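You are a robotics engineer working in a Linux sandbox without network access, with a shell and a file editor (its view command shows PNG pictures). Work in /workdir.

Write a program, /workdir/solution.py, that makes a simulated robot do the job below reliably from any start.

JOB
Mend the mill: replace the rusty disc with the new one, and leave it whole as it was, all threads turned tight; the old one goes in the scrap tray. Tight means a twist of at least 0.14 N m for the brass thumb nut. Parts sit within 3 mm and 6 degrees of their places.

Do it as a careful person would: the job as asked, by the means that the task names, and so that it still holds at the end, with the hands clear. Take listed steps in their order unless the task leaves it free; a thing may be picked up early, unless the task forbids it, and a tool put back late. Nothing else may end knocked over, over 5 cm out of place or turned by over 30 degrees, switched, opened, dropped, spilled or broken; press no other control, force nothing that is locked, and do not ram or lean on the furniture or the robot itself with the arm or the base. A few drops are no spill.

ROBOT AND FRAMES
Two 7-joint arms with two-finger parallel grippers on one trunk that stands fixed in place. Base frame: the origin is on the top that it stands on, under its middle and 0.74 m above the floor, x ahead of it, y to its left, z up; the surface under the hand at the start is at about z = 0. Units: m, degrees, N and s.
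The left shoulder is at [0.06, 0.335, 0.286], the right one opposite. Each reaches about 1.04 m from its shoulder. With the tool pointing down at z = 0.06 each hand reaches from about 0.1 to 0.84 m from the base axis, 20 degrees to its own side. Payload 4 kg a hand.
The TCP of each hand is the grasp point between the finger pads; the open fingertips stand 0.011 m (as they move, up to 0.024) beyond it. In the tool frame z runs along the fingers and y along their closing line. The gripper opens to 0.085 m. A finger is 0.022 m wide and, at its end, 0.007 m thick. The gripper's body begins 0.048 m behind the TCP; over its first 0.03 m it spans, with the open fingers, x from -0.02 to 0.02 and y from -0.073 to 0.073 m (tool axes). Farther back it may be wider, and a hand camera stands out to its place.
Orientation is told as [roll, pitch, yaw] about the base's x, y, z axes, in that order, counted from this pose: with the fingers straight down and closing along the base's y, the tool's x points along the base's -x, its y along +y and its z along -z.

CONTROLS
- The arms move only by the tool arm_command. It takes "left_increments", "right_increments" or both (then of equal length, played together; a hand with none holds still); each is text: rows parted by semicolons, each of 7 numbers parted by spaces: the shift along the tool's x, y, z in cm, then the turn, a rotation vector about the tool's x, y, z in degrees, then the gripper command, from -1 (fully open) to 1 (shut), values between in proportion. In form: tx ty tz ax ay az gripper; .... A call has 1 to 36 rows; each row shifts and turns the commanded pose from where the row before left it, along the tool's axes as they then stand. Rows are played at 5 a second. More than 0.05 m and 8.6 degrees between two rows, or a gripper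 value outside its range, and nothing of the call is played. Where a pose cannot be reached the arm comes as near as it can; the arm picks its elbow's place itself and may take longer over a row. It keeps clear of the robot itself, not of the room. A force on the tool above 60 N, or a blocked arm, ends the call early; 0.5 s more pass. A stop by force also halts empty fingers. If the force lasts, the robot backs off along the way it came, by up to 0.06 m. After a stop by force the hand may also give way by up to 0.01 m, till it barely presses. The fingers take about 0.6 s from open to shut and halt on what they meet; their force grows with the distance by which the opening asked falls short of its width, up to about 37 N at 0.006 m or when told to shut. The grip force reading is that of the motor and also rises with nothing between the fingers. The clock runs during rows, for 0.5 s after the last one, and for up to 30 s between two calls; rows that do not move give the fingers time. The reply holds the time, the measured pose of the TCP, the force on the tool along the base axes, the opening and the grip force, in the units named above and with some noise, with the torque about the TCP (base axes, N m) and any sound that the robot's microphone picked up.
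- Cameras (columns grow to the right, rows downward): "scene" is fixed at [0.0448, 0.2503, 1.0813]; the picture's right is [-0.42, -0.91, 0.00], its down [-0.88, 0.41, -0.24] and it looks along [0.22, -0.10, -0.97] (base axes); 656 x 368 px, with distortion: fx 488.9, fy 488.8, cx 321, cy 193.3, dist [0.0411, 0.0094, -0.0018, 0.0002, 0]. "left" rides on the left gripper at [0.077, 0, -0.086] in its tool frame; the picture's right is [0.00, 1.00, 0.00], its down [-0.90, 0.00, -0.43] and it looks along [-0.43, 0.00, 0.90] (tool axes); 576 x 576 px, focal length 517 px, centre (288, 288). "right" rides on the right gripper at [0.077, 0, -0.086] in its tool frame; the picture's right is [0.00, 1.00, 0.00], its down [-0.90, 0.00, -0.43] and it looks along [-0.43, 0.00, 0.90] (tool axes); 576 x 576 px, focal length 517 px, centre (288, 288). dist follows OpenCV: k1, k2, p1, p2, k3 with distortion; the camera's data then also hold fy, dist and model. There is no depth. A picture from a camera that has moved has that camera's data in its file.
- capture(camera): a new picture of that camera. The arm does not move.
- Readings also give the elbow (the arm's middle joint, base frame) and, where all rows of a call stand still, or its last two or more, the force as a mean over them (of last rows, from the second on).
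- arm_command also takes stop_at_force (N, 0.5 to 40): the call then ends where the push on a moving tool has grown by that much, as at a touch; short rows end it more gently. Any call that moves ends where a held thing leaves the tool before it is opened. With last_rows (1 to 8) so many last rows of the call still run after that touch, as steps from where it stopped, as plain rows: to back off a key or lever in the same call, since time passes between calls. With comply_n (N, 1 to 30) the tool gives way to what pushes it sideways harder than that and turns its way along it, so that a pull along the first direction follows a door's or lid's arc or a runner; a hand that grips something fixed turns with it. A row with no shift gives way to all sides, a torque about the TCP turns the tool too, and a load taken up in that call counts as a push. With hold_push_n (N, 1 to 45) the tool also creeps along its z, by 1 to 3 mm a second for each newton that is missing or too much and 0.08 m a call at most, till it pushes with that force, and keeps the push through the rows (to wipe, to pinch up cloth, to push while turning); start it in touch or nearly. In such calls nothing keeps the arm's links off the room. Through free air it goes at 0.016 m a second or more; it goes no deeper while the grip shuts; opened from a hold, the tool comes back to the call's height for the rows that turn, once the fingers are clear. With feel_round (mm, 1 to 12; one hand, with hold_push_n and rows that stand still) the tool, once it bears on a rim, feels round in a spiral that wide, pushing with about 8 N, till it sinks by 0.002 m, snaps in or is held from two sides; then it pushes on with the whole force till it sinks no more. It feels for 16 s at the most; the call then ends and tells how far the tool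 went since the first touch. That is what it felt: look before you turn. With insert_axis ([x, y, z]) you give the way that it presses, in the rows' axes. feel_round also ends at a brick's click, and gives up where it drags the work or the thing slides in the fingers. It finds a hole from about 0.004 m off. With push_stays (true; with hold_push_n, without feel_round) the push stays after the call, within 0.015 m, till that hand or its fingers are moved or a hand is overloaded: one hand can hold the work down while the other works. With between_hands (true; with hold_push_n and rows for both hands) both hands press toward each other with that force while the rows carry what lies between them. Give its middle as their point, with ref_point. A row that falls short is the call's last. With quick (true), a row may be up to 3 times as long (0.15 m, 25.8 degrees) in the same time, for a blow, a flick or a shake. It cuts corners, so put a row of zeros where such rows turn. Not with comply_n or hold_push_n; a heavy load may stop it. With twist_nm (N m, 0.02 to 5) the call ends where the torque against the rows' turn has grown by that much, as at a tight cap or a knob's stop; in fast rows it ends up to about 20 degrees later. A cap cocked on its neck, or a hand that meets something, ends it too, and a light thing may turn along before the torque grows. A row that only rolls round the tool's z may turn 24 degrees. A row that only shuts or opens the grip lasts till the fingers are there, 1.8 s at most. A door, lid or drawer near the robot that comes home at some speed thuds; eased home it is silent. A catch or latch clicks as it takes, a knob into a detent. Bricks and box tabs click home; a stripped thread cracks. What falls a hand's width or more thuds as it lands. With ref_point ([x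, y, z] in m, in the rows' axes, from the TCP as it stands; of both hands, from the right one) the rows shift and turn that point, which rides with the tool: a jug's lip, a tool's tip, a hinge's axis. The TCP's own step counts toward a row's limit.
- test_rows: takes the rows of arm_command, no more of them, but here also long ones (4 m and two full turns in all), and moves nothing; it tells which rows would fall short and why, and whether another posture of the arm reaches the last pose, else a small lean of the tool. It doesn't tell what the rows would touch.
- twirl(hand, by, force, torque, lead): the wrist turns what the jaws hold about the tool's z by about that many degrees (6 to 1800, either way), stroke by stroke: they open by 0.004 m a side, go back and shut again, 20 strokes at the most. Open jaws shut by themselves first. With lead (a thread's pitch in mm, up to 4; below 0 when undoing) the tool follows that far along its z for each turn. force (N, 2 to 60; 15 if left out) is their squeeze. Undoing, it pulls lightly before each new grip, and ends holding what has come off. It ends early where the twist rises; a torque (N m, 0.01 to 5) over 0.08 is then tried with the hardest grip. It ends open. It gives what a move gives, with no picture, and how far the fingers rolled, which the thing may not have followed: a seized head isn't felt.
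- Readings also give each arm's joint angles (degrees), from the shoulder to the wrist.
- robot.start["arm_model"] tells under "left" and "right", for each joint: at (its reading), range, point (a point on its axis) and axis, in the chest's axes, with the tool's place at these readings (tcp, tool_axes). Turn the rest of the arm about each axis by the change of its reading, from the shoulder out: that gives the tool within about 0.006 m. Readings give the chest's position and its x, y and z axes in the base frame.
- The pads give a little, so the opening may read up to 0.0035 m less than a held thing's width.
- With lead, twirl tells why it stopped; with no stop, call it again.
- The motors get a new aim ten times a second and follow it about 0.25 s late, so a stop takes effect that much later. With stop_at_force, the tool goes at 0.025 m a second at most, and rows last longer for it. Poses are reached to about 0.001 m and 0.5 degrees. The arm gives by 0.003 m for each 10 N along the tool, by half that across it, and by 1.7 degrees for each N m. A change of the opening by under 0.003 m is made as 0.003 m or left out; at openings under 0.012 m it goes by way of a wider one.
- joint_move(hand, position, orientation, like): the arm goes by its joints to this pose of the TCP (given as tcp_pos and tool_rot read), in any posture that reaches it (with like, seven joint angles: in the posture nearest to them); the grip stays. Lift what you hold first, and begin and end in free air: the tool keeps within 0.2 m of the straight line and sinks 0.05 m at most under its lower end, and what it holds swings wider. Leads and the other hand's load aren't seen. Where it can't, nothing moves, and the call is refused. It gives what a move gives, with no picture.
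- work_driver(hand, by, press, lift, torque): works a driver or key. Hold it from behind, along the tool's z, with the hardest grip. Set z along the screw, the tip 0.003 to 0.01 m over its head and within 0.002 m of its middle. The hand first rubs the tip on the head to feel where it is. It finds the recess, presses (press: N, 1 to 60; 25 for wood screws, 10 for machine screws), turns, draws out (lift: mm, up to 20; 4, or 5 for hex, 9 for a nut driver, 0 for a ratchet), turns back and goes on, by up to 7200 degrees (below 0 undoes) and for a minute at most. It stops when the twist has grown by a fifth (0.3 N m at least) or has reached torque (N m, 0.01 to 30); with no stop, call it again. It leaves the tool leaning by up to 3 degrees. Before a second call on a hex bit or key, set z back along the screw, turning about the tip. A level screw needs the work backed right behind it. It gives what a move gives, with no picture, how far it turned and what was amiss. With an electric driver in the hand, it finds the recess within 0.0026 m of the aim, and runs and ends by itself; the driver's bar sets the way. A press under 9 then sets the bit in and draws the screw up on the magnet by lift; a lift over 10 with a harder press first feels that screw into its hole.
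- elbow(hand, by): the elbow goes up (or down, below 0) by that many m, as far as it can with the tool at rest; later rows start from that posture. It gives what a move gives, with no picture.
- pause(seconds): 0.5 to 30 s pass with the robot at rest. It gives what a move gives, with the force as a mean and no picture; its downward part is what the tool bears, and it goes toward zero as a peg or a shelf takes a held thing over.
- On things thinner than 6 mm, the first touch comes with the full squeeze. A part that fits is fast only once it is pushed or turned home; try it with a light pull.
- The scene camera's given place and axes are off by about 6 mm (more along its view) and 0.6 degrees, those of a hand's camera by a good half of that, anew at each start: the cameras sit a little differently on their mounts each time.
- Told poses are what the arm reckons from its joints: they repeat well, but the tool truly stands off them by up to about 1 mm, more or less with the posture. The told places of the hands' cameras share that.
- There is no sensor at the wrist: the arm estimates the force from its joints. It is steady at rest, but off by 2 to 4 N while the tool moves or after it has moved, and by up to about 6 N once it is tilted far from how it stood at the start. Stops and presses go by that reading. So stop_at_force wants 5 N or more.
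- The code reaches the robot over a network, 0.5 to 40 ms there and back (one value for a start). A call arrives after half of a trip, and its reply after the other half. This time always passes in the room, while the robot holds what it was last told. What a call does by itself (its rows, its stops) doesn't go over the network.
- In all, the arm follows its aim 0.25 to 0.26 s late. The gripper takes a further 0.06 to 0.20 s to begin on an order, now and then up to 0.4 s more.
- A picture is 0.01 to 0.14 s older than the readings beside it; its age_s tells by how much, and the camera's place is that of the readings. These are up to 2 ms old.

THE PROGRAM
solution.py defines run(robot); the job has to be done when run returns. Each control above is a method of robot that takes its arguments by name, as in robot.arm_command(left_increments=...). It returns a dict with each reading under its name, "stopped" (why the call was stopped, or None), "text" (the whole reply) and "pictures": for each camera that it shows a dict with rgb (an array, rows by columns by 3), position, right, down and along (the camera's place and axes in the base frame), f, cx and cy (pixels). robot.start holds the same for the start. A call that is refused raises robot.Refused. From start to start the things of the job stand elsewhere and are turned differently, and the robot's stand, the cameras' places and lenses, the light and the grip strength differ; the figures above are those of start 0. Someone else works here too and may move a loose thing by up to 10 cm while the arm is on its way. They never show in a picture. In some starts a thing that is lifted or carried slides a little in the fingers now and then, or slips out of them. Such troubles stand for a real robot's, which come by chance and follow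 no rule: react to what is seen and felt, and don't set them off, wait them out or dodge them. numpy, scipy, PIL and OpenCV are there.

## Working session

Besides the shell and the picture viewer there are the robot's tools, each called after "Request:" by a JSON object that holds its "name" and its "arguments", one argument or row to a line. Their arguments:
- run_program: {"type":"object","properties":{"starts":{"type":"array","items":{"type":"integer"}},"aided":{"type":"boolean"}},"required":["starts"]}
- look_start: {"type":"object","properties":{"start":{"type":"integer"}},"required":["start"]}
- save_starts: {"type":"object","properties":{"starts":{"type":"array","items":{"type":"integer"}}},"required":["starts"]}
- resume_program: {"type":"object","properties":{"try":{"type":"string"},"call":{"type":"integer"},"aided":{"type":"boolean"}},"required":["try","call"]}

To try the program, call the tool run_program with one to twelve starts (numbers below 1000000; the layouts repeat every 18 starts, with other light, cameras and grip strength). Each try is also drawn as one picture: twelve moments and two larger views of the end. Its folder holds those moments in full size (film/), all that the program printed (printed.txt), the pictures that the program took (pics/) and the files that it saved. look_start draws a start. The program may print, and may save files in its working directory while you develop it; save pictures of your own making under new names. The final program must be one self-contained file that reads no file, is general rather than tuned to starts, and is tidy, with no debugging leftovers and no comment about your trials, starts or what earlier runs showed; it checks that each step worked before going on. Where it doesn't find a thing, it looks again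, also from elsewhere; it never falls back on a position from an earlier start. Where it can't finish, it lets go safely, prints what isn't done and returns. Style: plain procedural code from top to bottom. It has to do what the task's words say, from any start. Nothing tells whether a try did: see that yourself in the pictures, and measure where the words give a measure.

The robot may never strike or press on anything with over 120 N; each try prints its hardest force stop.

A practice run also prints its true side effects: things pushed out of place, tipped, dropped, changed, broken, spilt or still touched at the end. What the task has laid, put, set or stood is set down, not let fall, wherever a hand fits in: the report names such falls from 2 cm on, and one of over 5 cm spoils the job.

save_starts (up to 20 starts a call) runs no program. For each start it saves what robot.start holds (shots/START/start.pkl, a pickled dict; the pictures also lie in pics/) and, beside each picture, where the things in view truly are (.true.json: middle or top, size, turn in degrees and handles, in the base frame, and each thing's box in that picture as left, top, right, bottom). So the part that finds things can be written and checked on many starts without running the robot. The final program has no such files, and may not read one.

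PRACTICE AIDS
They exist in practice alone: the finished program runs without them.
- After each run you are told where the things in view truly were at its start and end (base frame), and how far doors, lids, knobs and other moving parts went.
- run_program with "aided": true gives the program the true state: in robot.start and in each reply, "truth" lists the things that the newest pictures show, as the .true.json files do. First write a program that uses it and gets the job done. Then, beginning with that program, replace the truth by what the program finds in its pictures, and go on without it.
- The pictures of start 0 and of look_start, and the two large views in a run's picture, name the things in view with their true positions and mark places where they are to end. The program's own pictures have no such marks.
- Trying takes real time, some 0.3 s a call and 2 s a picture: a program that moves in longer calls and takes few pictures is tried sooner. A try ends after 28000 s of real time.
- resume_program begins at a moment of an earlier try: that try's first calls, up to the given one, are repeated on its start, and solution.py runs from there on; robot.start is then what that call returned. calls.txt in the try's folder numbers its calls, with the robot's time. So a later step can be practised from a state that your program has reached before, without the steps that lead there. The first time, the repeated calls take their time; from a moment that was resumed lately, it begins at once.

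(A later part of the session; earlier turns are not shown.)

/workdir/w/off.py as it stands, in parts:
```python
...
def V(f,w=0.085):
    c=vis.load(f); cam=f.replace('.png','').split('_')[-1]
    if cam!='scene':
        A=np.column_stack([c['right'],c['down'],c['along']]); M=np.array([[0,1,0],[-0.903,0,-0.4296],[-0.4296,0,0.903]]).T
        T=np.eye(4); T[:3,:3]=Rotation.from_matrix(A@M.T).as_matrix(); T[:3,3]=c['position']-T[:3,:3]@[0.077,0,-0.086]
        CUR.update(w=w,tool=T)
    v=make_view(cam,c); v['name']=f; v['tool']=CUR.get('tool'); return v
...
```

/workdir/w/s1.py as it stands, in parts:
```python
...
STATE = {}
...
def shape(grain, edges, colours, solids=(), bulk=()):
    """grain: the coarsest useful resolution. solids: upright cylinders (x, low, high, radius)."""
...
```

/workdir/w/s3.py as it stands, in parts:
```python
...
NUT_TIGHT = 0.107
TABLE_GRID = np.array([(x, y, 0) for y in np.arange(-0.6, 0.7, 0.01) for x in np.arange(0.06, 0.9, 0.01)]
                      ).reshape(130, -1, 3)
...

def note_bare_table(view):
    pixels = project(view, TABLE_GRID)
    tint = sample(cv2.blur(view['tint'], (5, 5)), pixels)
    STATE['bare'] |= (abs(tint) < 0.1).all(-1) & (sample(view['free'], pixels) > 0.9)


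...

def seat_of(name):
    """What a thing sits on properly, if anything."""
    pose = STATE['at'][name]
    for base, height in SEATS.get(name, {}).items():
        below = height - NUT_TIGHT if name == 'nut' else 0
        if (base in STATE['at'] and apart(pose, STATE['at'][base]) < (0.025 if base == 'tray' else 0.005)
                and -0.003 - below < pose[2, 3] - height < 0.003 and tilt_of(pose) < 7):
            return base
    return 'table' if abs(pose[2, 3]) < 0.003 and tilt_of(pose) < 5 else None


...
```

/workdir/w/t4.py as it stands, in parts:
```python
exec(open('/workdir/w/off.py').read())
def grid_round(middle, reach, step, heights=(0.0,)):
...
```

```bash
cd /workdir; cut -c1-250 runs/016_start0/printed.txt | head -230
```

```text
   0.0 > survey [] 
   0.0   [1] picture scene
   0.0   > glimpse [[view] mill] 
   0.0     - find [[view] mill [0.5 0.05] 0.6] = [(268.3 224.9 0.0 y0.0 t0.0) 0.938] TRUE c(274 275 59) y-95.0 t0 z[0.0, 0.118] 1.5s
   0.0   < glimpse  = True  1.5s
   0.0   > glimpse [[view] new disc] 
   0.0     - find [[view] new disc [0.5 0.05] 0.6] = [(352.0 -0.1 0.0 y0.0 t0.0) 0.81] TRUE c(348 4 25) y13.0 t0 z[0.0, 0.05] 1.5s
   0.0   < glimpse  = True  1.5s
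   0.0   > glimpse [[view] tray] 
   0.0     - find [[view] tray [0.5 0.05] 0.6] = [(315.5 -180.0 0.0 y-179.7 t0.0) 0.946] TRUE c(310 -180 11) y-90.0 t0 z[0.0, 0.022] 
   0.0   < glimpse  = True  
   0.0   > glimpse [[view] rest] 
   0.0     - find [[view] rest [0.5 0.05] 0.6] = [None 0] TRUE c(320 495 30) y-90.0 t0 z[0.0, 0.06] 
   0.0   < glimpse  = False  
   0.0   > park [right [0.34 0.3  0.  ]] 
   7.4     [2] arm_c r 17  [375.7, -5.0, 389.5] [-0.1, 0.0, -133.6] F [2.1, 0.1, 1.6] w 0.0851 q [59, 19, 22, 68, -7, 93, 7] e [137, -208, 682] 
  10.9     [3] arm_c r 15  [363.5, -334.2, 380.1] [0.0, 0.3, -179.8] F [2.2, 1.6, 0.8] w 0.0851 q [38, -3, 37, 95, 2, 86, -1] e [48, -347, 706] 
  13.6   [4] arm_c l 11  [339.1, 300.0, 359.8] [0.2, 0.0, -77.2] F [0.4, 2.2, -0.2] w 0.0851 q [11, -4, 5, 101, 0, 83, -109] e [29, 341, 705] 
  13.6   [5] picture left
  17.2   [6] arm_c l 15  [340.1, 299.9, 359.5] [0.1, 0.0, 172.9] F [-3.0, -1.6, -0.6] w 0.0851 q [16, -4, 10, 101, 0, 83, 0] e [31, 345, 704] 
  17.2   [7] picture left
  20.8   [8] arm_c l 15  [339.9, 300.1, 359.8] [-0.2, 0.0, 62.9] F [-0.1, 1.7, 0.6] w 0.0851 q [22, -4, 14, 101, 1, 83, 109] e [30, 347, 705] 
  20.8   [9] picture left
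  20.8   > glimpse [[view view view] rest] 
  20.8     - find [[view] rest [0.5 0.05] 0.6] = [None 0] TRUE c(320 495 30) y-90.0 t0 z[0.0, 0.06] 
  20.8     - find [[view] rest [0.5 0.05] 0.6] = [(322.9 493.3 0.0 y-90.2 t0.0) 0.722] TRUE c(320 495 30) y-90.0 t0 z[0.0, 0.06] 
  20.8     - find [[view] rest [0.5 0.05] 0.6] = [(319.7 491.7 0.0 y-90.1 t0.0) 0.738] TRUE c(320 495 30) y-90.0 t0 z[0.0, 0.06] 
  20.8   < glimpse  = True  
  20.8   > locate [mill] 
  20.8     > examine [mill] 
  20.8       > examine_mill [left] 
  23.4         [10] arm_c l 6  [294.0, 210.7, 338.6] [4.5, 1.6, 42.3] F [-2.0, 1.7, 1.0] w 0.0851 q [31, -2, 4, 103, 0, 83, 110] e [44, 344, 705] 
  23.4         [11] picture left
  27.2         [12] arm_c l 16  [294.4, 210.7, 338.8] [0.1, -4.9, 152.2] F [-2.4, 0.7, 0.9] w 0.0851 q [25, -2, -1, 103, 0, 84, 1] e [45, 343, 706] 
  27.2         [13] picture left
  31.0         [14] arm_c l 16  [294.8, 210.9, 338.7] [-4.6, 1.8, -98.0] F [-4.2, 0.0, 0.6] w 0.0851 q [19, -2, -7, 103, 0, 84, -108] e [43, 341, 706] 
  31.0         [15] picture left
  33.0         [16] arm_c l 7  [268.5, 224.9, 210.0] [0.1, -0.2, -97.6] F [-0.5, 2.2, -1.1] w 0.0851 q [18, -2, -7, 129, 0, 53, -107] e [43, 341, 706] 
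  33.0         [17] picture left
  36.6         [18] arm_c l 15  [268.3, 224.7, 209.2] [-0.2, -0.2, 152.2] F [-3.2, 0.8, -0.3] w 0.0851 q [21, -2, -4, 128, 0, 53, 1] e [46, 342, 705] 
  36.6         [19] picture left
  40.2         [20] arm_c l 15  [268.2, 224.9, 209.4] [-0.1, 0.0, 42.2] F [-0.6, 1.4, -1.5] w 0.0851 q [24, -2, -1, 129, 0, 53, 111] e [44, 342, 705] 
  40.2         [21] picture left
  40.2         - calibrate [[view view view view view view] arr(11200, 4, 4)] = True [ 1.37  1.77 -3.26] [-0.14 -0.17 -0.04] 3.1s
  40.2         - find [[view view view view view view] mill [0.268 0.225 0.   ] 0.15] = [(264.9 230.6 0.0 y0.0 t0.0) 0.967] TRUE c(274 275 59) y-95.0 t0 z[0.0, 0.118] 1.7s
  40.2         handle [(264.9 230.6 0.0 y-92.0 t0.0) 0.3] TRUE c(274 275 59) y-95.0 t0 z[0.0, 0.118]
  40.2         handle [(264.9 230.6 0.0 y-95.9 t0.0) 0.6] TRUE c(274 275 59) y-95.0 t0 z[0.0, 0.118]
  40.2         handle [None 0] TRUE c(274 275 59) y-95.0 t0 z[0.0, 0.118]
  40.2         handle [None 0] TRUE c(274 275 59) y-95.0 t0 z[0.0, 0.118]
  40.2         handle [(264.9 230.6 0.0 y-95.8 t0.0) 0.333] TRUE c(274 275 59) y-95.0 t0 z[0.0, 0.118]
  40.2         handle [(264.9 230.6 0.0 y-93.4 t0.0) 0] TRUE c(274 275 59) y-95.0 t0 z[0.0, 0.118]
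  40.2       < examine_mill  = True  5.5s
  40.2     < examine  = True  5.5s
  49.0   [22] arm_c l 15  [265.2, 230.9, 209.7] [0.2, -0.1, 152.9] F [0.5, 2.3, 0.3] w 0.0851 q [18, -3, -6, 129, 0, 53, 2] e [38, 343, 706] 
  49.0   [23] picture left
  49.0 > bring [nut table] 
  49.0   > locate [mill] 
  49.0   > locate [nut] 
  49.0   > pick_up [nut table] 
  49.0     > unscrew [] 
  49.0       > reach_for [right nut (0.0 0.0 29.0 y44.2 t180.0)] 
  49.0         > examine_mill [right] 
  49.0           > park [left [0.265 0.231 0.   ]] 
  50.6             [24] arm_c l 2  [265.2, 230.9, 209.6] [0.2, -0.1, 152.8] F [0.6, 2.4, 0.3] w 0.0851 q [18, -3, -6, 129, 0, 53, 2] e [38, 343, 706] 
  54.3             [25] arm_c l 16  [271.7, 548.0, 380.2] [0.1, 0.0, -135.0] F [-1.5, -0.1, 0.1] w 0.0851 q [-13, -2, 31, 95, 1, 86, 0] e [44, 333, 706] 
  59.6           [26] arm_c r 24  [254.3, 202.8, 338.3] [4.6, -1.7, 0.5] F [1.5, -0.6, 0.6] w 0.0851 q [67, 32, -5, 56, 3, 86, 108] e [153, -121, 640] 
  59.6           [27] picture right
  63.4           [28] arm_c r 16  [255.0, 202.0, 339.4] [-0.1, 5.3, -109.4] F [1.2, 0.0, 1.7] w 0.0851 q [77, 32, 16, 57, -9, 86, 6] e [113, -110, 640] 
  63.4           [29] picture right
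  67.2           [30] arm_c r 16  [255.4, 202.3, 339.2] [-4.6, -1.7, 140.3] F [0.1, 0.5, 0.7] w 0.0851 q [88, 35, 39, 57, -22, 89, -95] e [75, -86, 627] 
  67.2           [31] picture right
  68.4           [32] elbow r 1 {'by': 0.2} [255.3, 202.3, 339.1] [-4.7, -1.7, 140.4] F [1.0, 0.3, 0.0] w 0.0851 q [86, 34, 34, 57, -19, 88, -97] e [83, -90, 631] ['right hand out of reach, approached as far as the arm can: row 1']
  70.3           [33] arm_c r 7  [264.4, 230.2, 210.3] [0.1, 0.1, 140.4] F [2.4, 0.0, 0.3] w 0.0851 q [83, 45, 31, 60, -22, 79, -96] e [99, -30, 577] 
  70.3           [34] picture right
  71.5           [35] elbow r 1 {'by': 0.2} [264.7, 230.2, 210.6] [0.0, 0.1, 140.4] F [0.8, -0.2, 0.6] w 0.0851 q [80, 44, 24, 60, -16, 78, -99] e [114, -38, 584] ['right hand out of reach, approached as far as the arm can: row 1']
  75.0           [36] arm_c r 15  [264.8, 230.7, 210.5] [0.2, 0.1, -109.5] F [1.0, -1.1, 1.2] w 0.0851 q [68, 43, -2, 59, 1, 77, 0] e [170, -61, 589] 
  75.0           [37] picture right
  78.6           [38] arm_c r 15  [264.6, 230.6, 209.6] [0.0, -0.2, 0.3] F [1.2, 0.3, 0.0] w 0.0851 q [58, 46, -26, 58, 19, 78, 99] e [222, -75, 578] 
  78.6           [39] picture right
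  78.6           - calibrate [[view view view view view view] arr(11200, 4, 4)] = True [ 2.15 -0.6  -6.56] [ 0.4  -0.12  0.29] 3.1s
  78.6           - find [[view view view view view view] mill [0.265 0.231 0.   ] 0.15] = [(264.3 230.6 0.0 y0.0 t0.0) 0.965] TRUE c(274 275 59) y-95.0 t0 z[0.0, 0.118] 1.7s
  78.6           handle [(264.3 230.6 0.0 y-97.9 t0.0) 0.267] TRUE c(274 275 59) y-95.0 t0 z[0.0, 0.118]
  78.6           handle [None 0] TRUE c(274 275 59) y-95.0 t0 z[0.0, 0.118]
  78.6           handle [(264.3 230.6 0.0 y-95.5 t0.0) 0.633] TRUE c(274 275 59) y-95.0 t0 z[0.0, 0.118]
  78.6           handle [(264.3 230.6 0.0 y-95.8 t0.0) 0] TRUE c(274 275 59) y-95.0 t0 z[0.0, 0.118]
  78.6           handle [None 0] TRUE c(274 275 59) y-95.0 t0 z[0.0, 0.118]
  78.6           handle [(264.3 230.6 0.0 y-98.7 t0.0) 0.0667] TRUE c(274 275 59) y-95.0 t0 z[0.0, 0.118]
  78.6         < examine_mill  = True  5.6s
  85.0         [40] elbow r 1 {'by': 0.2} [264.8, 230.5, 210.1] [0.0, -0.2, 0.2] F [1.4, 1.4, 0.4] w 0.0851 q [61, 45, -18, 58, 13, 77, 102] e [206, -72, 584] ['right hand out of reach, approached as far as the arm can: row 1']
  91.4         [41] arm_c r 29  [264.0, 230.6, 215.7] [0.0, 0.1, 128.5] F [2.0, 0.3, -0.2] w 0.0851 q [84, 45, 33, 59, -23, 80, -107] e [96, -30, 578] 
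  93.0         [42] arm_c r 1  [264.1, 230.6, 215.6] [0.0, 0.1, 128.5] F [1.8, 0.2, -0.1] w 0.042 q [84, 45, 33, 59, -23, 80, -107] e [96, -30, 578] 
  94.0         [43] arm_c r 2 {'stop_at_force': 10} [264.1, 230.6, 215.6] [0.0, 0.1, 128.5] F [1.8, 0.4, -0.1] w 0.042 q [84, 45, 33, 59, -23, 80, -107] e [96, -30, 578] 
  94.0         [44] picture right
  94.0         - track [view mill 0.45] = True (264.3 230.7 0.0 y-95.6 t0.0) q 1.00 TRUE c(274 275 59) y-95.0 t0 z[0.0, 0.118] 
  94.0         - track [view nut 0.25] = True (264.4 230.7 106.9 y-95.6 t0.0) q 0.82 TRUE c(265 231 116) y-95.0 t0 z[0.107, 0.125] 
  98.2         [45] arm_c r 18 {'stop_at_force': 10} [264.2, 230.4, 135.9] [0.0, 0.1, 128.5] F [1.6, 0.2, 0.6] w 0.042 q [84, 49, 31, 67, -24, 69, -105] e [96, -11, 558] 
  98.2         [46] picture right
  98.2         - track [view nut 0.25] = True (263.9 231.5 106.0 y-95.6 t0.0) q 0.57 s0.88 TRUE c(265 231 116) y-95.0 t0 z[0.107, 0.125] 
  99.6         [47] arm_c r 2 {'stop_at_force': 10} [263.9, 232.0, 135.4] [0.0, 0.1, 128.5] F [1.4, -0.1, 0.6] w 0.042 q [84, 49, 31, 67, -24, 69, -105] e [96, -10, 556] 
  99.6       [48] picture right
  99.6       - track [view mill 0.45] = True (264.5 230.6 0.0 y-95.6 t0.0) q 0.81 TRUE c(274 275 59) y-95.0 t0 z[0.0, 0.118] 
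  99.6       - track [view nut 0.25] = True (264.0 231.4 105.9 y-95.6 t0.0) q 0.62 s0.89 TRUE c(265 231 116) y-95.0 t0 z[0.107, 0.125] 
 101.0       [49] arm_c r 2  [264.5, 230.5, 135.4] [0.0, 0.1, 128.5] F [2.5, 0.3, 0.4] w 0.042 q [84, 49, 31, 67, -24, 69, -105] e [96, -11, 557] 
 102.1       [50] arm_c r 1  [264.9, 230.9, 135.6] [-0.2, 0.0, 128.5] F [3.3, 1.9, 0.3] w 0.029 q [84, 49, 31, 67, -24, 69, -105] e [96, -11, 558] 
 109.4       [51] arm_c r 34  [265.9, 230.5, 136.4] [-0.1, -0.4, 12.6] F [5.5, 0.9, 2.5] w 0.0287 q [57, 50, -26, 65, 22, 68, 108] e [237, -61, 557] 
 110.4       [52] arm_c r 2  [265.9, 230.5, 136.4] [-0.1, -0.4, 12.6] F [5.7, 1.0, 2.8] w 0.0287 q [57, 50, -26, 65, 22, 68, 108] e [237, -61, 557] 
 111.7       [53] arm_c r 1  [265.8, 230.4, 136.2] [-0.1, -0.3, 12.7] F [1.6, 0.0, 0.1] w 0.0423 q [57, 50, -26, 65, 22, 68, 109] e [236, -62, 557] 
 118.5       [54] arm_c r 31  [264.3, 230.3, 135.8] [-0.3, 0.1, 128.5] F [2.0, -0.8, -0.5] w 0.0423 q [84, 49, 31, 67, -24, 69, -105] e [95, -10, 558] 
 118.5       [55] picture right
 118.5       - track [view mill 0.45] = True (264.3 230.6 0.0 y-95.6 t0.0) q 1.00 TRUE c(274 275 59) y-95.0 t0 z[0.0, 0.118] 
 118.5       - track [view nut 0.25] = True (264.0 231.2 106.9 y-95.6 t0.0) q 0.67 s0.88 TRUE c(265 231 116) y148.0 t0 z[0.107, 0.125] 
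 119.9       [56] arm_c r 2  [264.4, 230.4, 135.9] [-0.3, 0.1, 128.6] F [1.9, -0.9, -0.6] w 0.0423 q [84, 49, 31, 67, -24, 69, -105] e [95, -10, 558] 
 121.0       [57] arm_c r 1  [264.7, 230.6, 136.0] [-0.3, 0.1, 128.6] F [3.3, 0.1, -0.5] w 0.029 q [84, 49, 31, 67, -24, 69, -105] e [95, -10, 558] 
 127.6       [58] arm_c r 30  [265.7, 230.5, 137.1] [-0.1, -0.3, 12.6] F [5.0, 2.4, 0.5] w 0.029 q [57, 50, -27, 65, 22, 69, 108] e [240, -63, 557] 
 128.5       [59] arm_c r 2  [265.8, 230.5, 137.1] [-0.1, -0.3, 12.6] F [5.2, 2.1, 0.5] w 0.029 q [57, 50, -27, 65, 22, 69, 108] e [240, -63, 555] 
 129.4       [60] arm_c r 1  [264.0, 230.3, 136.7] [0.2, 0.1, 12.7] F [1.8, 1.6, 0.6] w 0.0423 q [56, 50, -28, 65, 22, 68, 108] e [241, -63, 557] 
 136.2       [61] arm_c r 31  [263.9, 230.5, 136.6] [-0.2, 0.1, 128.6] F [1.9, 0.1, -0.7] w 0.0423 q [84, 49, 30, 67, -23, 69, -105] e [97, -12, 558] 
 136.2       [62] picture right
 136.2       - track [view mill 0.45] = True (264.7 230.8 0.0 y-95.6 t0.0) q 0.80 TRUE c(274 275 59) y-95.0 t0 z[0.0, 0.118] 
 136.2       - track [view nut 0.25] = True (264.7 230.9 108.6 y-95.6 t0.0) q 0.64 s0.71 TRUE c(265 231 117) y30.0 t0 z[0.108, 0.126] 
 137.6       [63] arm_c r 2  [264.1, 230.6, 137.9] [-0.2, 0.1, 128.7] F [2.2, 0.8, -1.0] w 0.0423 q [84, 49, 30, 67, -23, 69, -105] e [98, -13, 560] 
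 138.5       [64] arm_c r 1  [264.8, 231.0, 138.1] [-0.3, 0.1, 128.2] F [3.3, 2.1, 0.0] w 0.0297 q [84, 49, 30, 67, -23, 69, -106] e [97, -13, 560] 
 145.1       [65] arm_c r 30  [265.9, 230.7, 139.1] [0.1, -0.1, 12.4] F [3.7, -0.3, 0.4] w 0.029 q [57, 50, -27, 65, 22, 69, 108] e [240, -64, 557] 
 146.0       [66] arm_c r 2  [265.8, 230.7, 139.1] [0.1, -0.2, 12.5] F [3.4, 0.0, 0.2] w 0.029 q [57, 50, -27, 65, 22, 69, 108] e [240, -64, 557] 
 147.1       [67] arm_c r 1  [265.1, 230.9, 139.0] [0.1, -0.2, 12.5] F [2.0, 0.6, -0.2] w 0.0416 q [57, 50, -27, 65, 22, 69, 108] e [240, -64, 557] 
 153.9       [68] arm_c r 31  [265.0, 230.6, 138.1] [-0.2, 0.0, 128.5] F [1.7, 0.8, 0.3] w 0.0416 q [84, 49, 30, 67, -24, 69, -105] e [97, -13, 560] 
 153.9       [69] picture right
 153.9       - track [view mill 0.45] = True (264.7 230.6 0.0 y-95.6 t0.0) q 0.61 s0.63 TRUE c(274 275 59) y-95.0 t0 z[0.0, 0.118] 
 153.9       - track [view nut 0.25] = True (264.2 231.5 108.6 y-95.6 t0.0) q 0.59 s0.91 TRUE c(265 231 118) y-89.0 t0 z[0.109, 0.127] 
 155.6       [70] arm_c r 2  [264.9, 230.7, 137.4] [-0.2, 0.0, 128.6] F [2.3, 0.1, 0.1] w 0.0416 q [84, 49, 30, 67, -24, 69, -105] e [97, -12, 559] 
 156.7       [71] arm_c r 1  [265.1, 230.8, 137.4] [-0.3, 0.0, 128.6] F [3.3, 1.5, -0.2] w 0.0297 q [84, 49, 30, 67, -24, 69, -105] e [97, -12, 559] 
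 163.3       [72] arm_c r 30  [265.7, 230.3, 138.1] [0.0, -0.3, 12.5] F [4.8, -0.6, 0.0] w 0.0297 q [57, 50, -26, 65, 21, 68, 109] e [237, -63, 559] 
 164.2       [73] arm_c r 2  [265.7, 230.3, 138.1] [0.0, -0.3, 12.5] F [4.9, -0.6, -0.1] w 0.0297 q [57, 50, -26, 65, 21, 68, 109] e [237, -63, 559] 
 165.1       [74] arm_c r 1  [264.5, 231.0, 138.5] [0.0, -0.2, 12.5] F [2.8, 0.1, 0.7] w 0.0416 q [57, 50, -26, 65, 21, 68, 108] e [236, -61, 559] 
 171.9       [75] arm_c r 31  [264.3, 230.6, 138.4] [-0.3, 0.1, 128.3] F [2.4, 0.3, -1.2] w 0.0416 q [84, 48, 30, 67, -23, 69, -106] e [98, -13, 560] 
 171.9       [76] picture right
 171.9       - track [view mill 0.45] = True (264.1 230.5 0.0 y-95.6 t0.0) q 0.82 TRUE c(274 275 59) y-95.0 t0 z[0.0, 0.118] 
 171.9       - track [view nut 0.25] = True (263.9 231.1 109.7 y-95.6 t0.0) q 0.62 s0.86 TRUE c(265 231 119) y155.0 t0 z[0.11, 0.128] 
 173.3       [77] arm_c r 2  [264.3, 230.6, 138.5] [-0.3, 0.1, 128.4] F [2.2, 0.2, -1.3] w 0.0416 q [84, 48, 30, 67, -23, 69, -106] e [98, -13, 560] 
 174.5       [78] arm_c r 1  [264.9, 231.0, 138.7] [-0.4, 0.1, 128.4] F [4.3, 1.6, -0.1] w 0.0301 q [84, 48, 30, 67, -23, 69, -106] e [98, -13, 560] 
 181.0       [79] arm_c r 30  [265.5, 230.3, 139.7] [-0.1, -0.4, 12.7] F [4.0, 1.0, 0.2] w 0.0301 q [57, 50, -27, 65, 22, 69, 108] e [238, -62, 558] 
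 181.9       [80] arm_c r 2  [265.6, 230.3, 139.6] [0.0, -0.4, 12.7] F [4.3, 0.8, 0.2] w 0.0301 q [57, 50, -27, 65, 22, 69, 108] e [237, -63, 558] 
 183.1       [81] arm_c r 1  [263.8, 230.3, 139.6] [0.1, -0.2, 12.4] F [2.5, -0.3, -0.4] w 0.042 q [57, 49, -27, 65, 22, 68, 108] e [238, -64, 559] 
 189.8       [82] arm_c r 31  [264.2, 230.8, 139.5] [-0.1, -0.1, 128.5] F [3.5, 0.0, 1.5] w 0.042 q [84, 49, 30, 67, -24, 69, -105] e [97, -13, 559] 
 189.8       [83] picture right
 189.8       - track [view mill 0.45] = True (264.1 230.6 0.0 y-95.6 t0.0) q 0.59 s0.59 TRUE c(274 275 59) y-95.0 t0 z[0.0, 0.118] 
 189.8       - track [view nut 0.25] = True (263.5 231.6 110.1 y-95.6 t0.0) q 0.57 s0.89 TRUE c(265 231 120) y39.0 t0 z[0.111, 0.129] 
 191.4       [84] arm_c r 2  [264.3, 230.7, 139.6] [-0.1, -0.1, 128.6] F [3.4, 0.0, 1.2] w 0.042 q [84, 48, 30, 67, -24, 69, -105] e [97, -13, 559] 
 192.4       [85] arm_c r 1  [264.8, 230.9, 139.6] [-0.2, -0.1, 128.5] F [4.3, 2.6, 0.6] w 0.0301 q [84, 48, 30, 67, -24, 69, -105] e [97, -13, 559] 
 198.9       [86] arm_c r 30  [265.7, 230.7, 140.5] [0.0, -0.2, 12.8] F [5.9, 1.9, 0.5] w 0.0301 q [57, 49, -26, 65, 21, 69, 109] e [238, -63, 559] 
 199.8       [87] arm_c r 2  [265.7, 230.7, 140.5] [0.0, -0.2, 12.8] F [5.7, 1.7, 0.8] w 0.0301 q [57, 49, -26, 65, 21, 69, 109] e [238, -63, 559] 
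 200.9       [88] arm_c r 1  [263.9, 230.4, 140.4] [0.0, -0.1, 12.6] F [2.0, 0.7, 0.0] w 0.042 q [57, 49, -26, 65, 21, 69, 108] e [236, -64, 558] 
 207.7       [89] arm_c r 31  [263.9, 230.7, 139.6] [0.0, 0.0, 128.6] F [2.4, -1.7, 0.1] w 0.042 q [84, 49, 31, 67, -24, 70, -105] e [96, -12, 559] 
 207.7       [90] picture right
 207.7       - track [view mill 0.45] = True (263.9 231.0 0.0 y-95.6 t0.0) q 1.00 TRUE c(274 275 59) y-95.0 t0 z[0.0, 0.118] 
 207.7       - track [view nut 0.25] = True (263.7 231.7 111.1 y-95.6 t0.0) q 0.62 s0.89 TRUE c(265 231 121) y-77.0 t0 z[0.112, 0.13] 
 209.1       [91] arm_c r 2  [263.9, 230.6, 139.7] [0.0, 0.0, 128.6] F [2.4, -1.6, 0.0] w 0.042 q [84, 49, 31, 67, -24, 70, -105] e [96, -12, 559] 
 210.3       [92] arm_c r 1  [264.4, 230.9, 139.8] [-0.1, 0.0, 128.6] F [3.2, 0.2, 0.4] w 0.0301 q [84, 49, 31, 67, -24, 69, -105] e [96, -12, 559] 
 216.8       [93] arm_c r 30  [265.6, 230.6, 141.0] [0.0, 0.0, 12.7] F [5.5, -2.8, 0.0] w 0.0301 q [57, 49, -26, 65, 21, 69, 109] e [236, -62, 559] 
 217.7       [94] arm_c r 2  [265.6, 230.6, 141.0] [0.0, 0.0, 12.7] F [5.6, -2.8, -0.3] w 0.0301 q [57, 49, -26, 65, 21, 69, 109] e [236, -62, 559] 
 218.7       [95] arm_c r 1  [263.6, 231.6, 140.7] [0.1, 0.0, 12.7] F [3.9, -0.6, 0.0] w 0.042 q [57, 49, -26, 65, 21, 69, 109] e [234, -61, 559] 
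 225.4       [96] arm_c r 31  [264.3, 230.8, 141.0] [-0.2, -0.1, 128.3] F [2.1, -0.5, -0.5] w 0.042 q [84, 48, 30, 67, -23, 69, -106] e [97, -13, 561] 
 225.4       [97] picture right
 225.4       - track [view mill 0.45] = True (263.7 230.6 0.0 y-95.6 t0.0) q 0.99 TRUE c(273 275 59) y-95.0 t0 z[0.0, 0.118] 
 225.4       - track [view nut 0.25] = True (263.2 231.4 111.7 y-95.6 t0.0) q 0.66 s0.89 TRUE c(265 231 122) y167.0 t0 z[0.113, 0.131] 
 226.8       [98] arm_c r 2  [264.0, 230.5, 140.9] [-0.2, -0.1, 128.4] F [2.4, 0.4, 0.3] w 0.042 q [84, 48, 30, 67, -23, 69, -106] e [96, -14, 560] 
 227.9       [99] arm_c r 1  [264.3, 230.9, 140.8] [-0.3, -0.1, 128.4] F [4.4, 1.2, 0.2] w 0.0297 q [84, 48, 30, 67, -23, 69, -106] e [98, -14, 560] 
 234.9       [100] arm_c r 32  [263.2, 229.7, 142.1] [0.0, 0.0, 12.8] F [2.7, -2.7, 0.1] w 0.0297 q [57, 49, -27, 65, 21, 69, 109] e [237, -63, 559] 
 236.6       [101] arm_c r 10 {'stop_at_force': 6} [263.1, 230.1, 142.4] [-0.1, 0.0, 12.6] F [0.9, -2.1, -1.4] w 0.0297 q [57, 49, -27, 65, 21, 69, 108] e [237, -63, 559] ['stopped in row 6 (right hand): the force on the tool changed by as much as wa
 237.6       [102] arm_c r 2  [263.3, 230.4, 142.6] [-0.2, 0.1, 12.7] F [-0.4, -2.8, 0.3] w 0.0297 q [57, 49, -27, 65, 21, 69, 109] e [236, -63, 559] 
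 238.5       [103] arm_c r 1  [264.6, 230.9, 141.5] [0.2, -0.3, 12.6] F [1.1, -0.1, -0.4] w 0.0416 q [57, 49, -27, 65, 22, 69, 108] e [237, -64, 560] 
 245.2       [104] arm_c r 31  [263.8, 231.6, 140.9] [-0.2, -0.1, 128.1] F [2.7, 0.3, 0.7] w 0.0416 q [84, 48, 30, 67, -24, 69, -106] e [95, -13, 560] 
 245.2       [105] picture right
 245.2       - track [view mill 0.45] = True (261.0 229.5 0.0 y-95.6 t0.0) q 0.46 s1.00 TRUE c(272 274 59) y-97.0 t0 z[0.0, 0.118] 
 245.2       - track [view nut 0.25] = True (260.2 230.6 112.0 y-95.6 t0.0) q 0.62 s0.90 TRUE c(262 229 122) y53.0 t0 z[0.113, 0.131] 
 247.0       [106] arm_c r 2  [261.2, 229.6, 140.9] [-0.2, -0.1, 128.7] F [2.2, -0.5, 1.6] w 0.0416 q [84, 48, 30, 67, -24, 69, -105] e [95, -14, 562] 
 247.9       [107] arm_c r 1  [261.4, 229.8, 141.0] [-0.2, -0.1, 128.7] F [2.6, -0.2, 1.9] w 0.029 q [84, 48, 30, 67, -24, 69, -105] e [95, -14, 562] 
 254.8       [108] arm_c r 32  [262.0, 230.4, 145.0] [0.0, -0.3, 12.8] F [4.3, -1.8, 3.4] w 0.0287 q [57, 49, -28, 65, 23, 69, 108] e [239, -65, 560] 
 257.6       [109] arm_c r 11 {'stop_at_force': 6} [261.2, 230.0, 150.9] [-0.1, -0.2, 12.6] F [2.6, -0.3, -1.2] w 0.0287 q [57, 49, -28, 64, 22, 70, 108] e [238, -66, 562] 
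 257.6       [110] picture right
 257.6       - measure_load [view nut] = None (260.8 230.6 121.8 y148.3 t0.1) held(0.3 0.7 29.1 y44.3 t179.9) q 0.85 TRUE c(260 230 132) y-63.0 t0 z[0.123, 0.141] 
 257.6       - track [view mill] = True (262.0 230.3 0.0 y-95.6 t0.0) q 0.93 TRUE c(272 274 59) y-96.0 t0 z[0.0, 0.118] 
 257.6     < unscrew  = right  11.7s
 257.6   < pick_up  = table  11.7s
 257.6   > set_down [table] 
 260.2     [111] arm_c r 10 {'stop_at_force': 10} [261.4, 229.9, 192.8] [-0.1, -0.2, 12.6] F [1.3, -0.2, -0.8] w 0.0287 q [57, 47, -29, 60, 22, 76, 109] e [232, -75, 573] 
 261.3     [112] elbow r 1 {'by': 0.2} [261.4, 229.8, 192.7] [-0.1, -0.2, 12.6] F [1.3, -0.7, -0.9] w 0.0287 q [60, 46, -21, 61, 16, 75, 112] e [214, -71, 580] ['right hand out of reach, approached as far as the arm can: row 1']
 262.2     [113] arm_c r 2  [261.4, 229.8, 192.4] [-0.1, -0.2, 12.6] F [1.3, -0.8, -1.1] w 0.0287 q [60, 46, -22, 61, 16, 75, 112] e [215, -71, 578] 
 262.2     [114] picture right
 262.2     - measure_load [view nut] = None (260.7 230.3 163.9 y148.3 t0.5) held(0.7 0.7 28.5 y44.3 t179.3) q 0.84 TRUE c(261 230 174) y-63.0 t0 z[0.165, 0.183] 
 263.5     [115] elbow r 1 {'by': 0.2} [261.3, 229.8, 192.5] [-0.1, -0.1, 12.6] F [2.2, 0.2, -1.0] w 0.0287 q [65, 44, -9, 61, 7, 74, 118] e [187, -64, 586] ['right hand out of reach, approached as far as the arm can: row 1']
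 265.4     [116] arm_c r 12  [162.5, 198.8, 192.8] [0.2, -0.2, -41.6] F [2.0, -0.1, -0.8] w 0.0287 q [80, 36, 2, 76, -1, 67, 60] e [105, -85, 625] ['right hand out of reach, approached as far as the arm can: row 7 (row 7: the arm would meet the other
 265.4   > recover [nut the right hand was held up on its way] 
Trying again: the right hand was held up on its way.
 265.4   > locate [mill] 
 265.4   > set_down [table] 
 266.4     [117] arm_c r 2  [162.7, 199.0, 192.5] [0.1, -0.2, -41.4] F [2.2, 0.0, -1.0] w 0.0287 q [80, 36, 2, 76, -1, 67, 60] e [105, -85, 625] 
 266.4     [118] picture right
 266.4     - measure_load [view nut] = None (162.1 199.9 164.3 y94.3 t0.6) held(1.1 0.3 28.2 y44.3 t179.3) q 0.76 TRUE c(162 200 174) y-117.0 t1 z[0.165, 0.183] 
 267.2     [119] arm_c r 6  [162.7, 199.0, 192.6] [0.1, -0.2, -41.4] F [2.3, -0.2, -0.7] w 0.0287 q [80, 36, 2, 76, -1, 67, 60] e [105, -85, 625] ['right hand out of reach, approached as far as the arm can: row 1 (row 1: the arm would meet the other 
 267.2   > recover [nut the right hand was held up on its way] 
Trying again: the right hand was held up on its way.
 267.2   > locate [mill] 
 267.2   > set_down [table] 
 268.1     [120] arm_c r 2  [162.7, 199.0, 192.6] [0.1, -0.2, -41.4] F [2.1, -0.1, -0.8] w 0.0287 q [80, 36, 2, 76, -1, 67, 60] e [105, -85, 625] 
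 268.1     [121] picture right
 268.1     - measure_load [view nut] = None (161.9 200.0 164.5 y94.3 t0.7) held(1.4 0.1 28.1 y44.3 t179.2) q 0.82 TRUE c(162 200 174) y-117.0 t1 z[0.165, 0.183] 
 268.9     [122] arm_c r 9  [162.7, 199.0, 192.6] [0.1, -0.2, -41.4] F [2.2, 0.0, -0.8] w 0.0287 q [80, 36, 2, 76, -1, 67, 60] e [105, -85, 625] ['right hand out of reach, approached as far as the arm can: row 1 (row 1: the arm would meet the other a
 268.9   > recover [nut the right hand was held up on its way] 
Trying again: the right hand was held up on its way.
 268.9   > locate [mill] 
 268.9   > set_down [table] 
 269.9     [123] arm_c r 2  [162.7, 199.0, 192.6] [0.1, -0.2, -41.4] F [2.3, -0.2, -0.9] w 0.0287 q [80, 36, 2, 76, -1, 67, 60] e [105, -85, 625] 
 269.9     [124] picture right
 269.9     - measure_load [view nut] = None (161.8 200.0 164.6 y94.3 t0.7) held(1.4 0.1 28.0 y44.3 t179.1) q 0.84 TRUE c(162 200 174) y-117.0 t1 z[0.165, 0.183] 
 270.7     [125] arm_c r 9  [162.7, 199.0, 192.6] [0.1, -0.2, -41.4] F [2.0, -0.2, -0.9] w 0.0287 q [80, 36, 2, 76, -1, 67, 60] e [105, -85, 625] ['right hand out of reach, approached as far as the arm can: row 1 (row 1: the arm would meet the other 
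 270.7   > recover [nut the right hand was held up on its way] 
Trying again: the right hand was held up on its way.
 270.7   > locate [mill] 
 270.7   > set_down [table] 
 271.6     [126] arm_c r 2  [162.6, 199.3, 193.6] [0.1, -0.2, -41.4] F [2.7, -0.2, -1.2] w 0.0287 q [80, 36, 2, 76, -1, 67, 60] e [105, -85, 625] 
 271.6     [127] picture right
 271.6     - measure_load [view nut] = None (161.8 200.2 165.8 y94.3 t0.7) held(1.3 0.0 27.8 y44.3 t179.1) q 0.86 TRUE c(162 200 175) y-117.0 t1 z[0.166, 0.184] 
 272.4     [128] arm_c r 6  [162.6, 199.3, 193.5] [0.1, -0.2, -41.4] F [2.3, 0.0, -1.2] w 0.0287 q [80, 36, 2, 76, -1, 67, 60] e [105, -85, 625] ['right hand out of reach, approached as far as the arm can: row 1 (row 1: the arm would meet the other a
 272.4   > recover [nut the right hand was held up on its way] 
Trying again: the right hand was held up on its way.
 272.4   > locate [mill] 
 272.4   > set_down [table] 
 273.4     [129] arm_c r 2  [162.6, 199.3, 193.4] [0.1, -0.2, -41.4] F [2.4, -0.1, -1.3] w 0.0287 q [80, 36, 2, 76, -1, 67, 60] e [105, -85, 625] 
 273.4     [130] picture right
```

View /workdir/runs/016_start0/film.png

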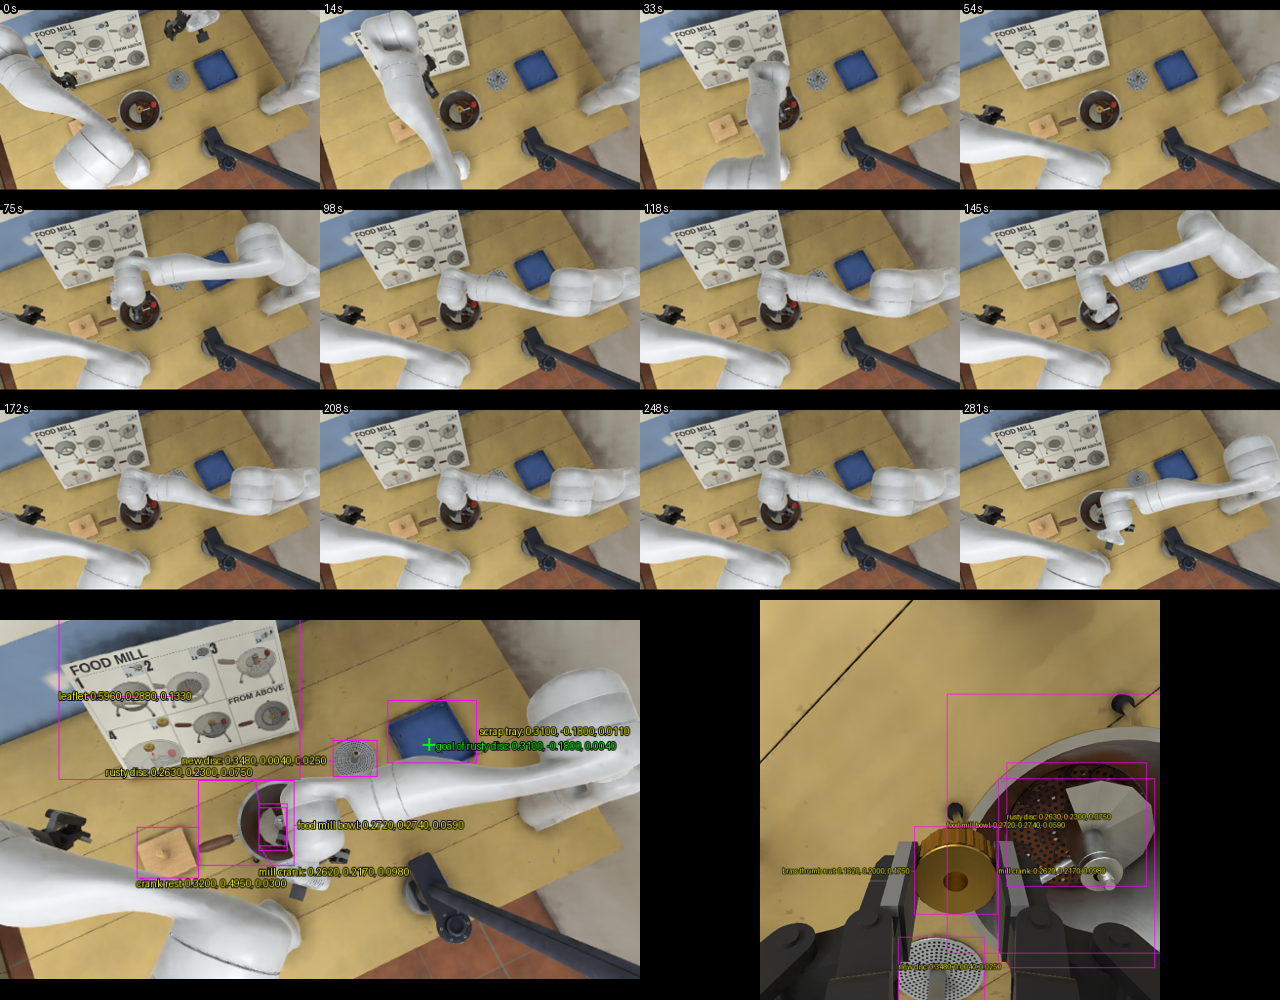

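```bash
cd /workdir; ls runs/016_start0/pics/*.png | tr '\n' ' '; cat > w/t5.py <<'EOF'
exec(open('/workdir/w/off.py').read())
src=open('/workdir/w/s3.py').read()
exec(src[src.index('TABLE_GRID ='):src.index('FOUND =')]); exec(src[src.index('def note_bare_table'):src.index('def seat_of')])
fs=sorted(glob.glob('/workdir/runs/016_start0/pics/*.png'))
fs=[f for f in fs if '/000_' not in f]
STATE['bare']=np.zeros(TABLE_GRID.shape[:2],bool); ims=[]
for i,f in enumerate(fs[:17]):
    note_bare_table(V(f))
    if i in (0,3,10,16): ims.append(cv2.resize(np.uint8(STATE['bare'].T[::-1,::-1]*255),None,fx=4,fy=4,interpolation=0))
cv2.imwrite('/workdir/w/o.png',np.vstack([np.hstack([np.pad(i,3,constant_values=128) for i in ims[k:k+2]]) for k in (0,2)]))
EOF
python3 w/t5.py
```

```text
runs/016_start0/pics/000_left.png runs/016_start0/pics/000_right.png runs/016_start0/pics/000_scene.png runs/016_start0/pics/001_scene.png runs/016_start0/pics/007_left.png runs/016_start0/pics/009_left.png runs/016_start0/pics/012_left.png runs/016_start0/pics/014_left.png runs/016_start0/pics/017_left.png runs/016_start0/pics/019_left.png runs/016_start0/pics/022_left.png runs/016_start0/pics/024_left.png runs/016_start0/pics/027_left.png runs/016_start0/pics/030_left.png runs/016_start0/pics/036_right.png runs/016_start0/pics/038_right.png runs/016_start0/pics/041_right.png runs/016_start0/pics/044_right.png runs/016_start0/pics/048_right.png runs/016_start0/pics/050_right.png runs/016_start0/pics/057_right.png runs/016_start0/pics/060_right.png runs/016_start0/pics/062_right.png runs/016_start0/pics/071_right.png runs/016_start0/pics/080_right.png runs/016_start0/pics/089_right.png runs/016_start0/pics/098_right.png runs/016_start0/pics/106_right.png runs/016_start0/pics/115_right.png runs/016_start0/pics/123_right.png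 runs/016_start0/pics/132_right.png runs/016_start0/pics/138_right.png runs/016_start0/pics/143_right.png runs/016_start0/pics/147_right.png runs/016_start0/pics/150_right.png runs/016_start0/pics/153_right.png runs/016_start0/pics/156_right.png runs/016_start0/pics/159_right.png runs/016_start0/pics/163_right.png runs/016_start0/pics/166_right.png runs/016_start0/pics/169_right.png runs/016_start0/pics/172_right.png 
```

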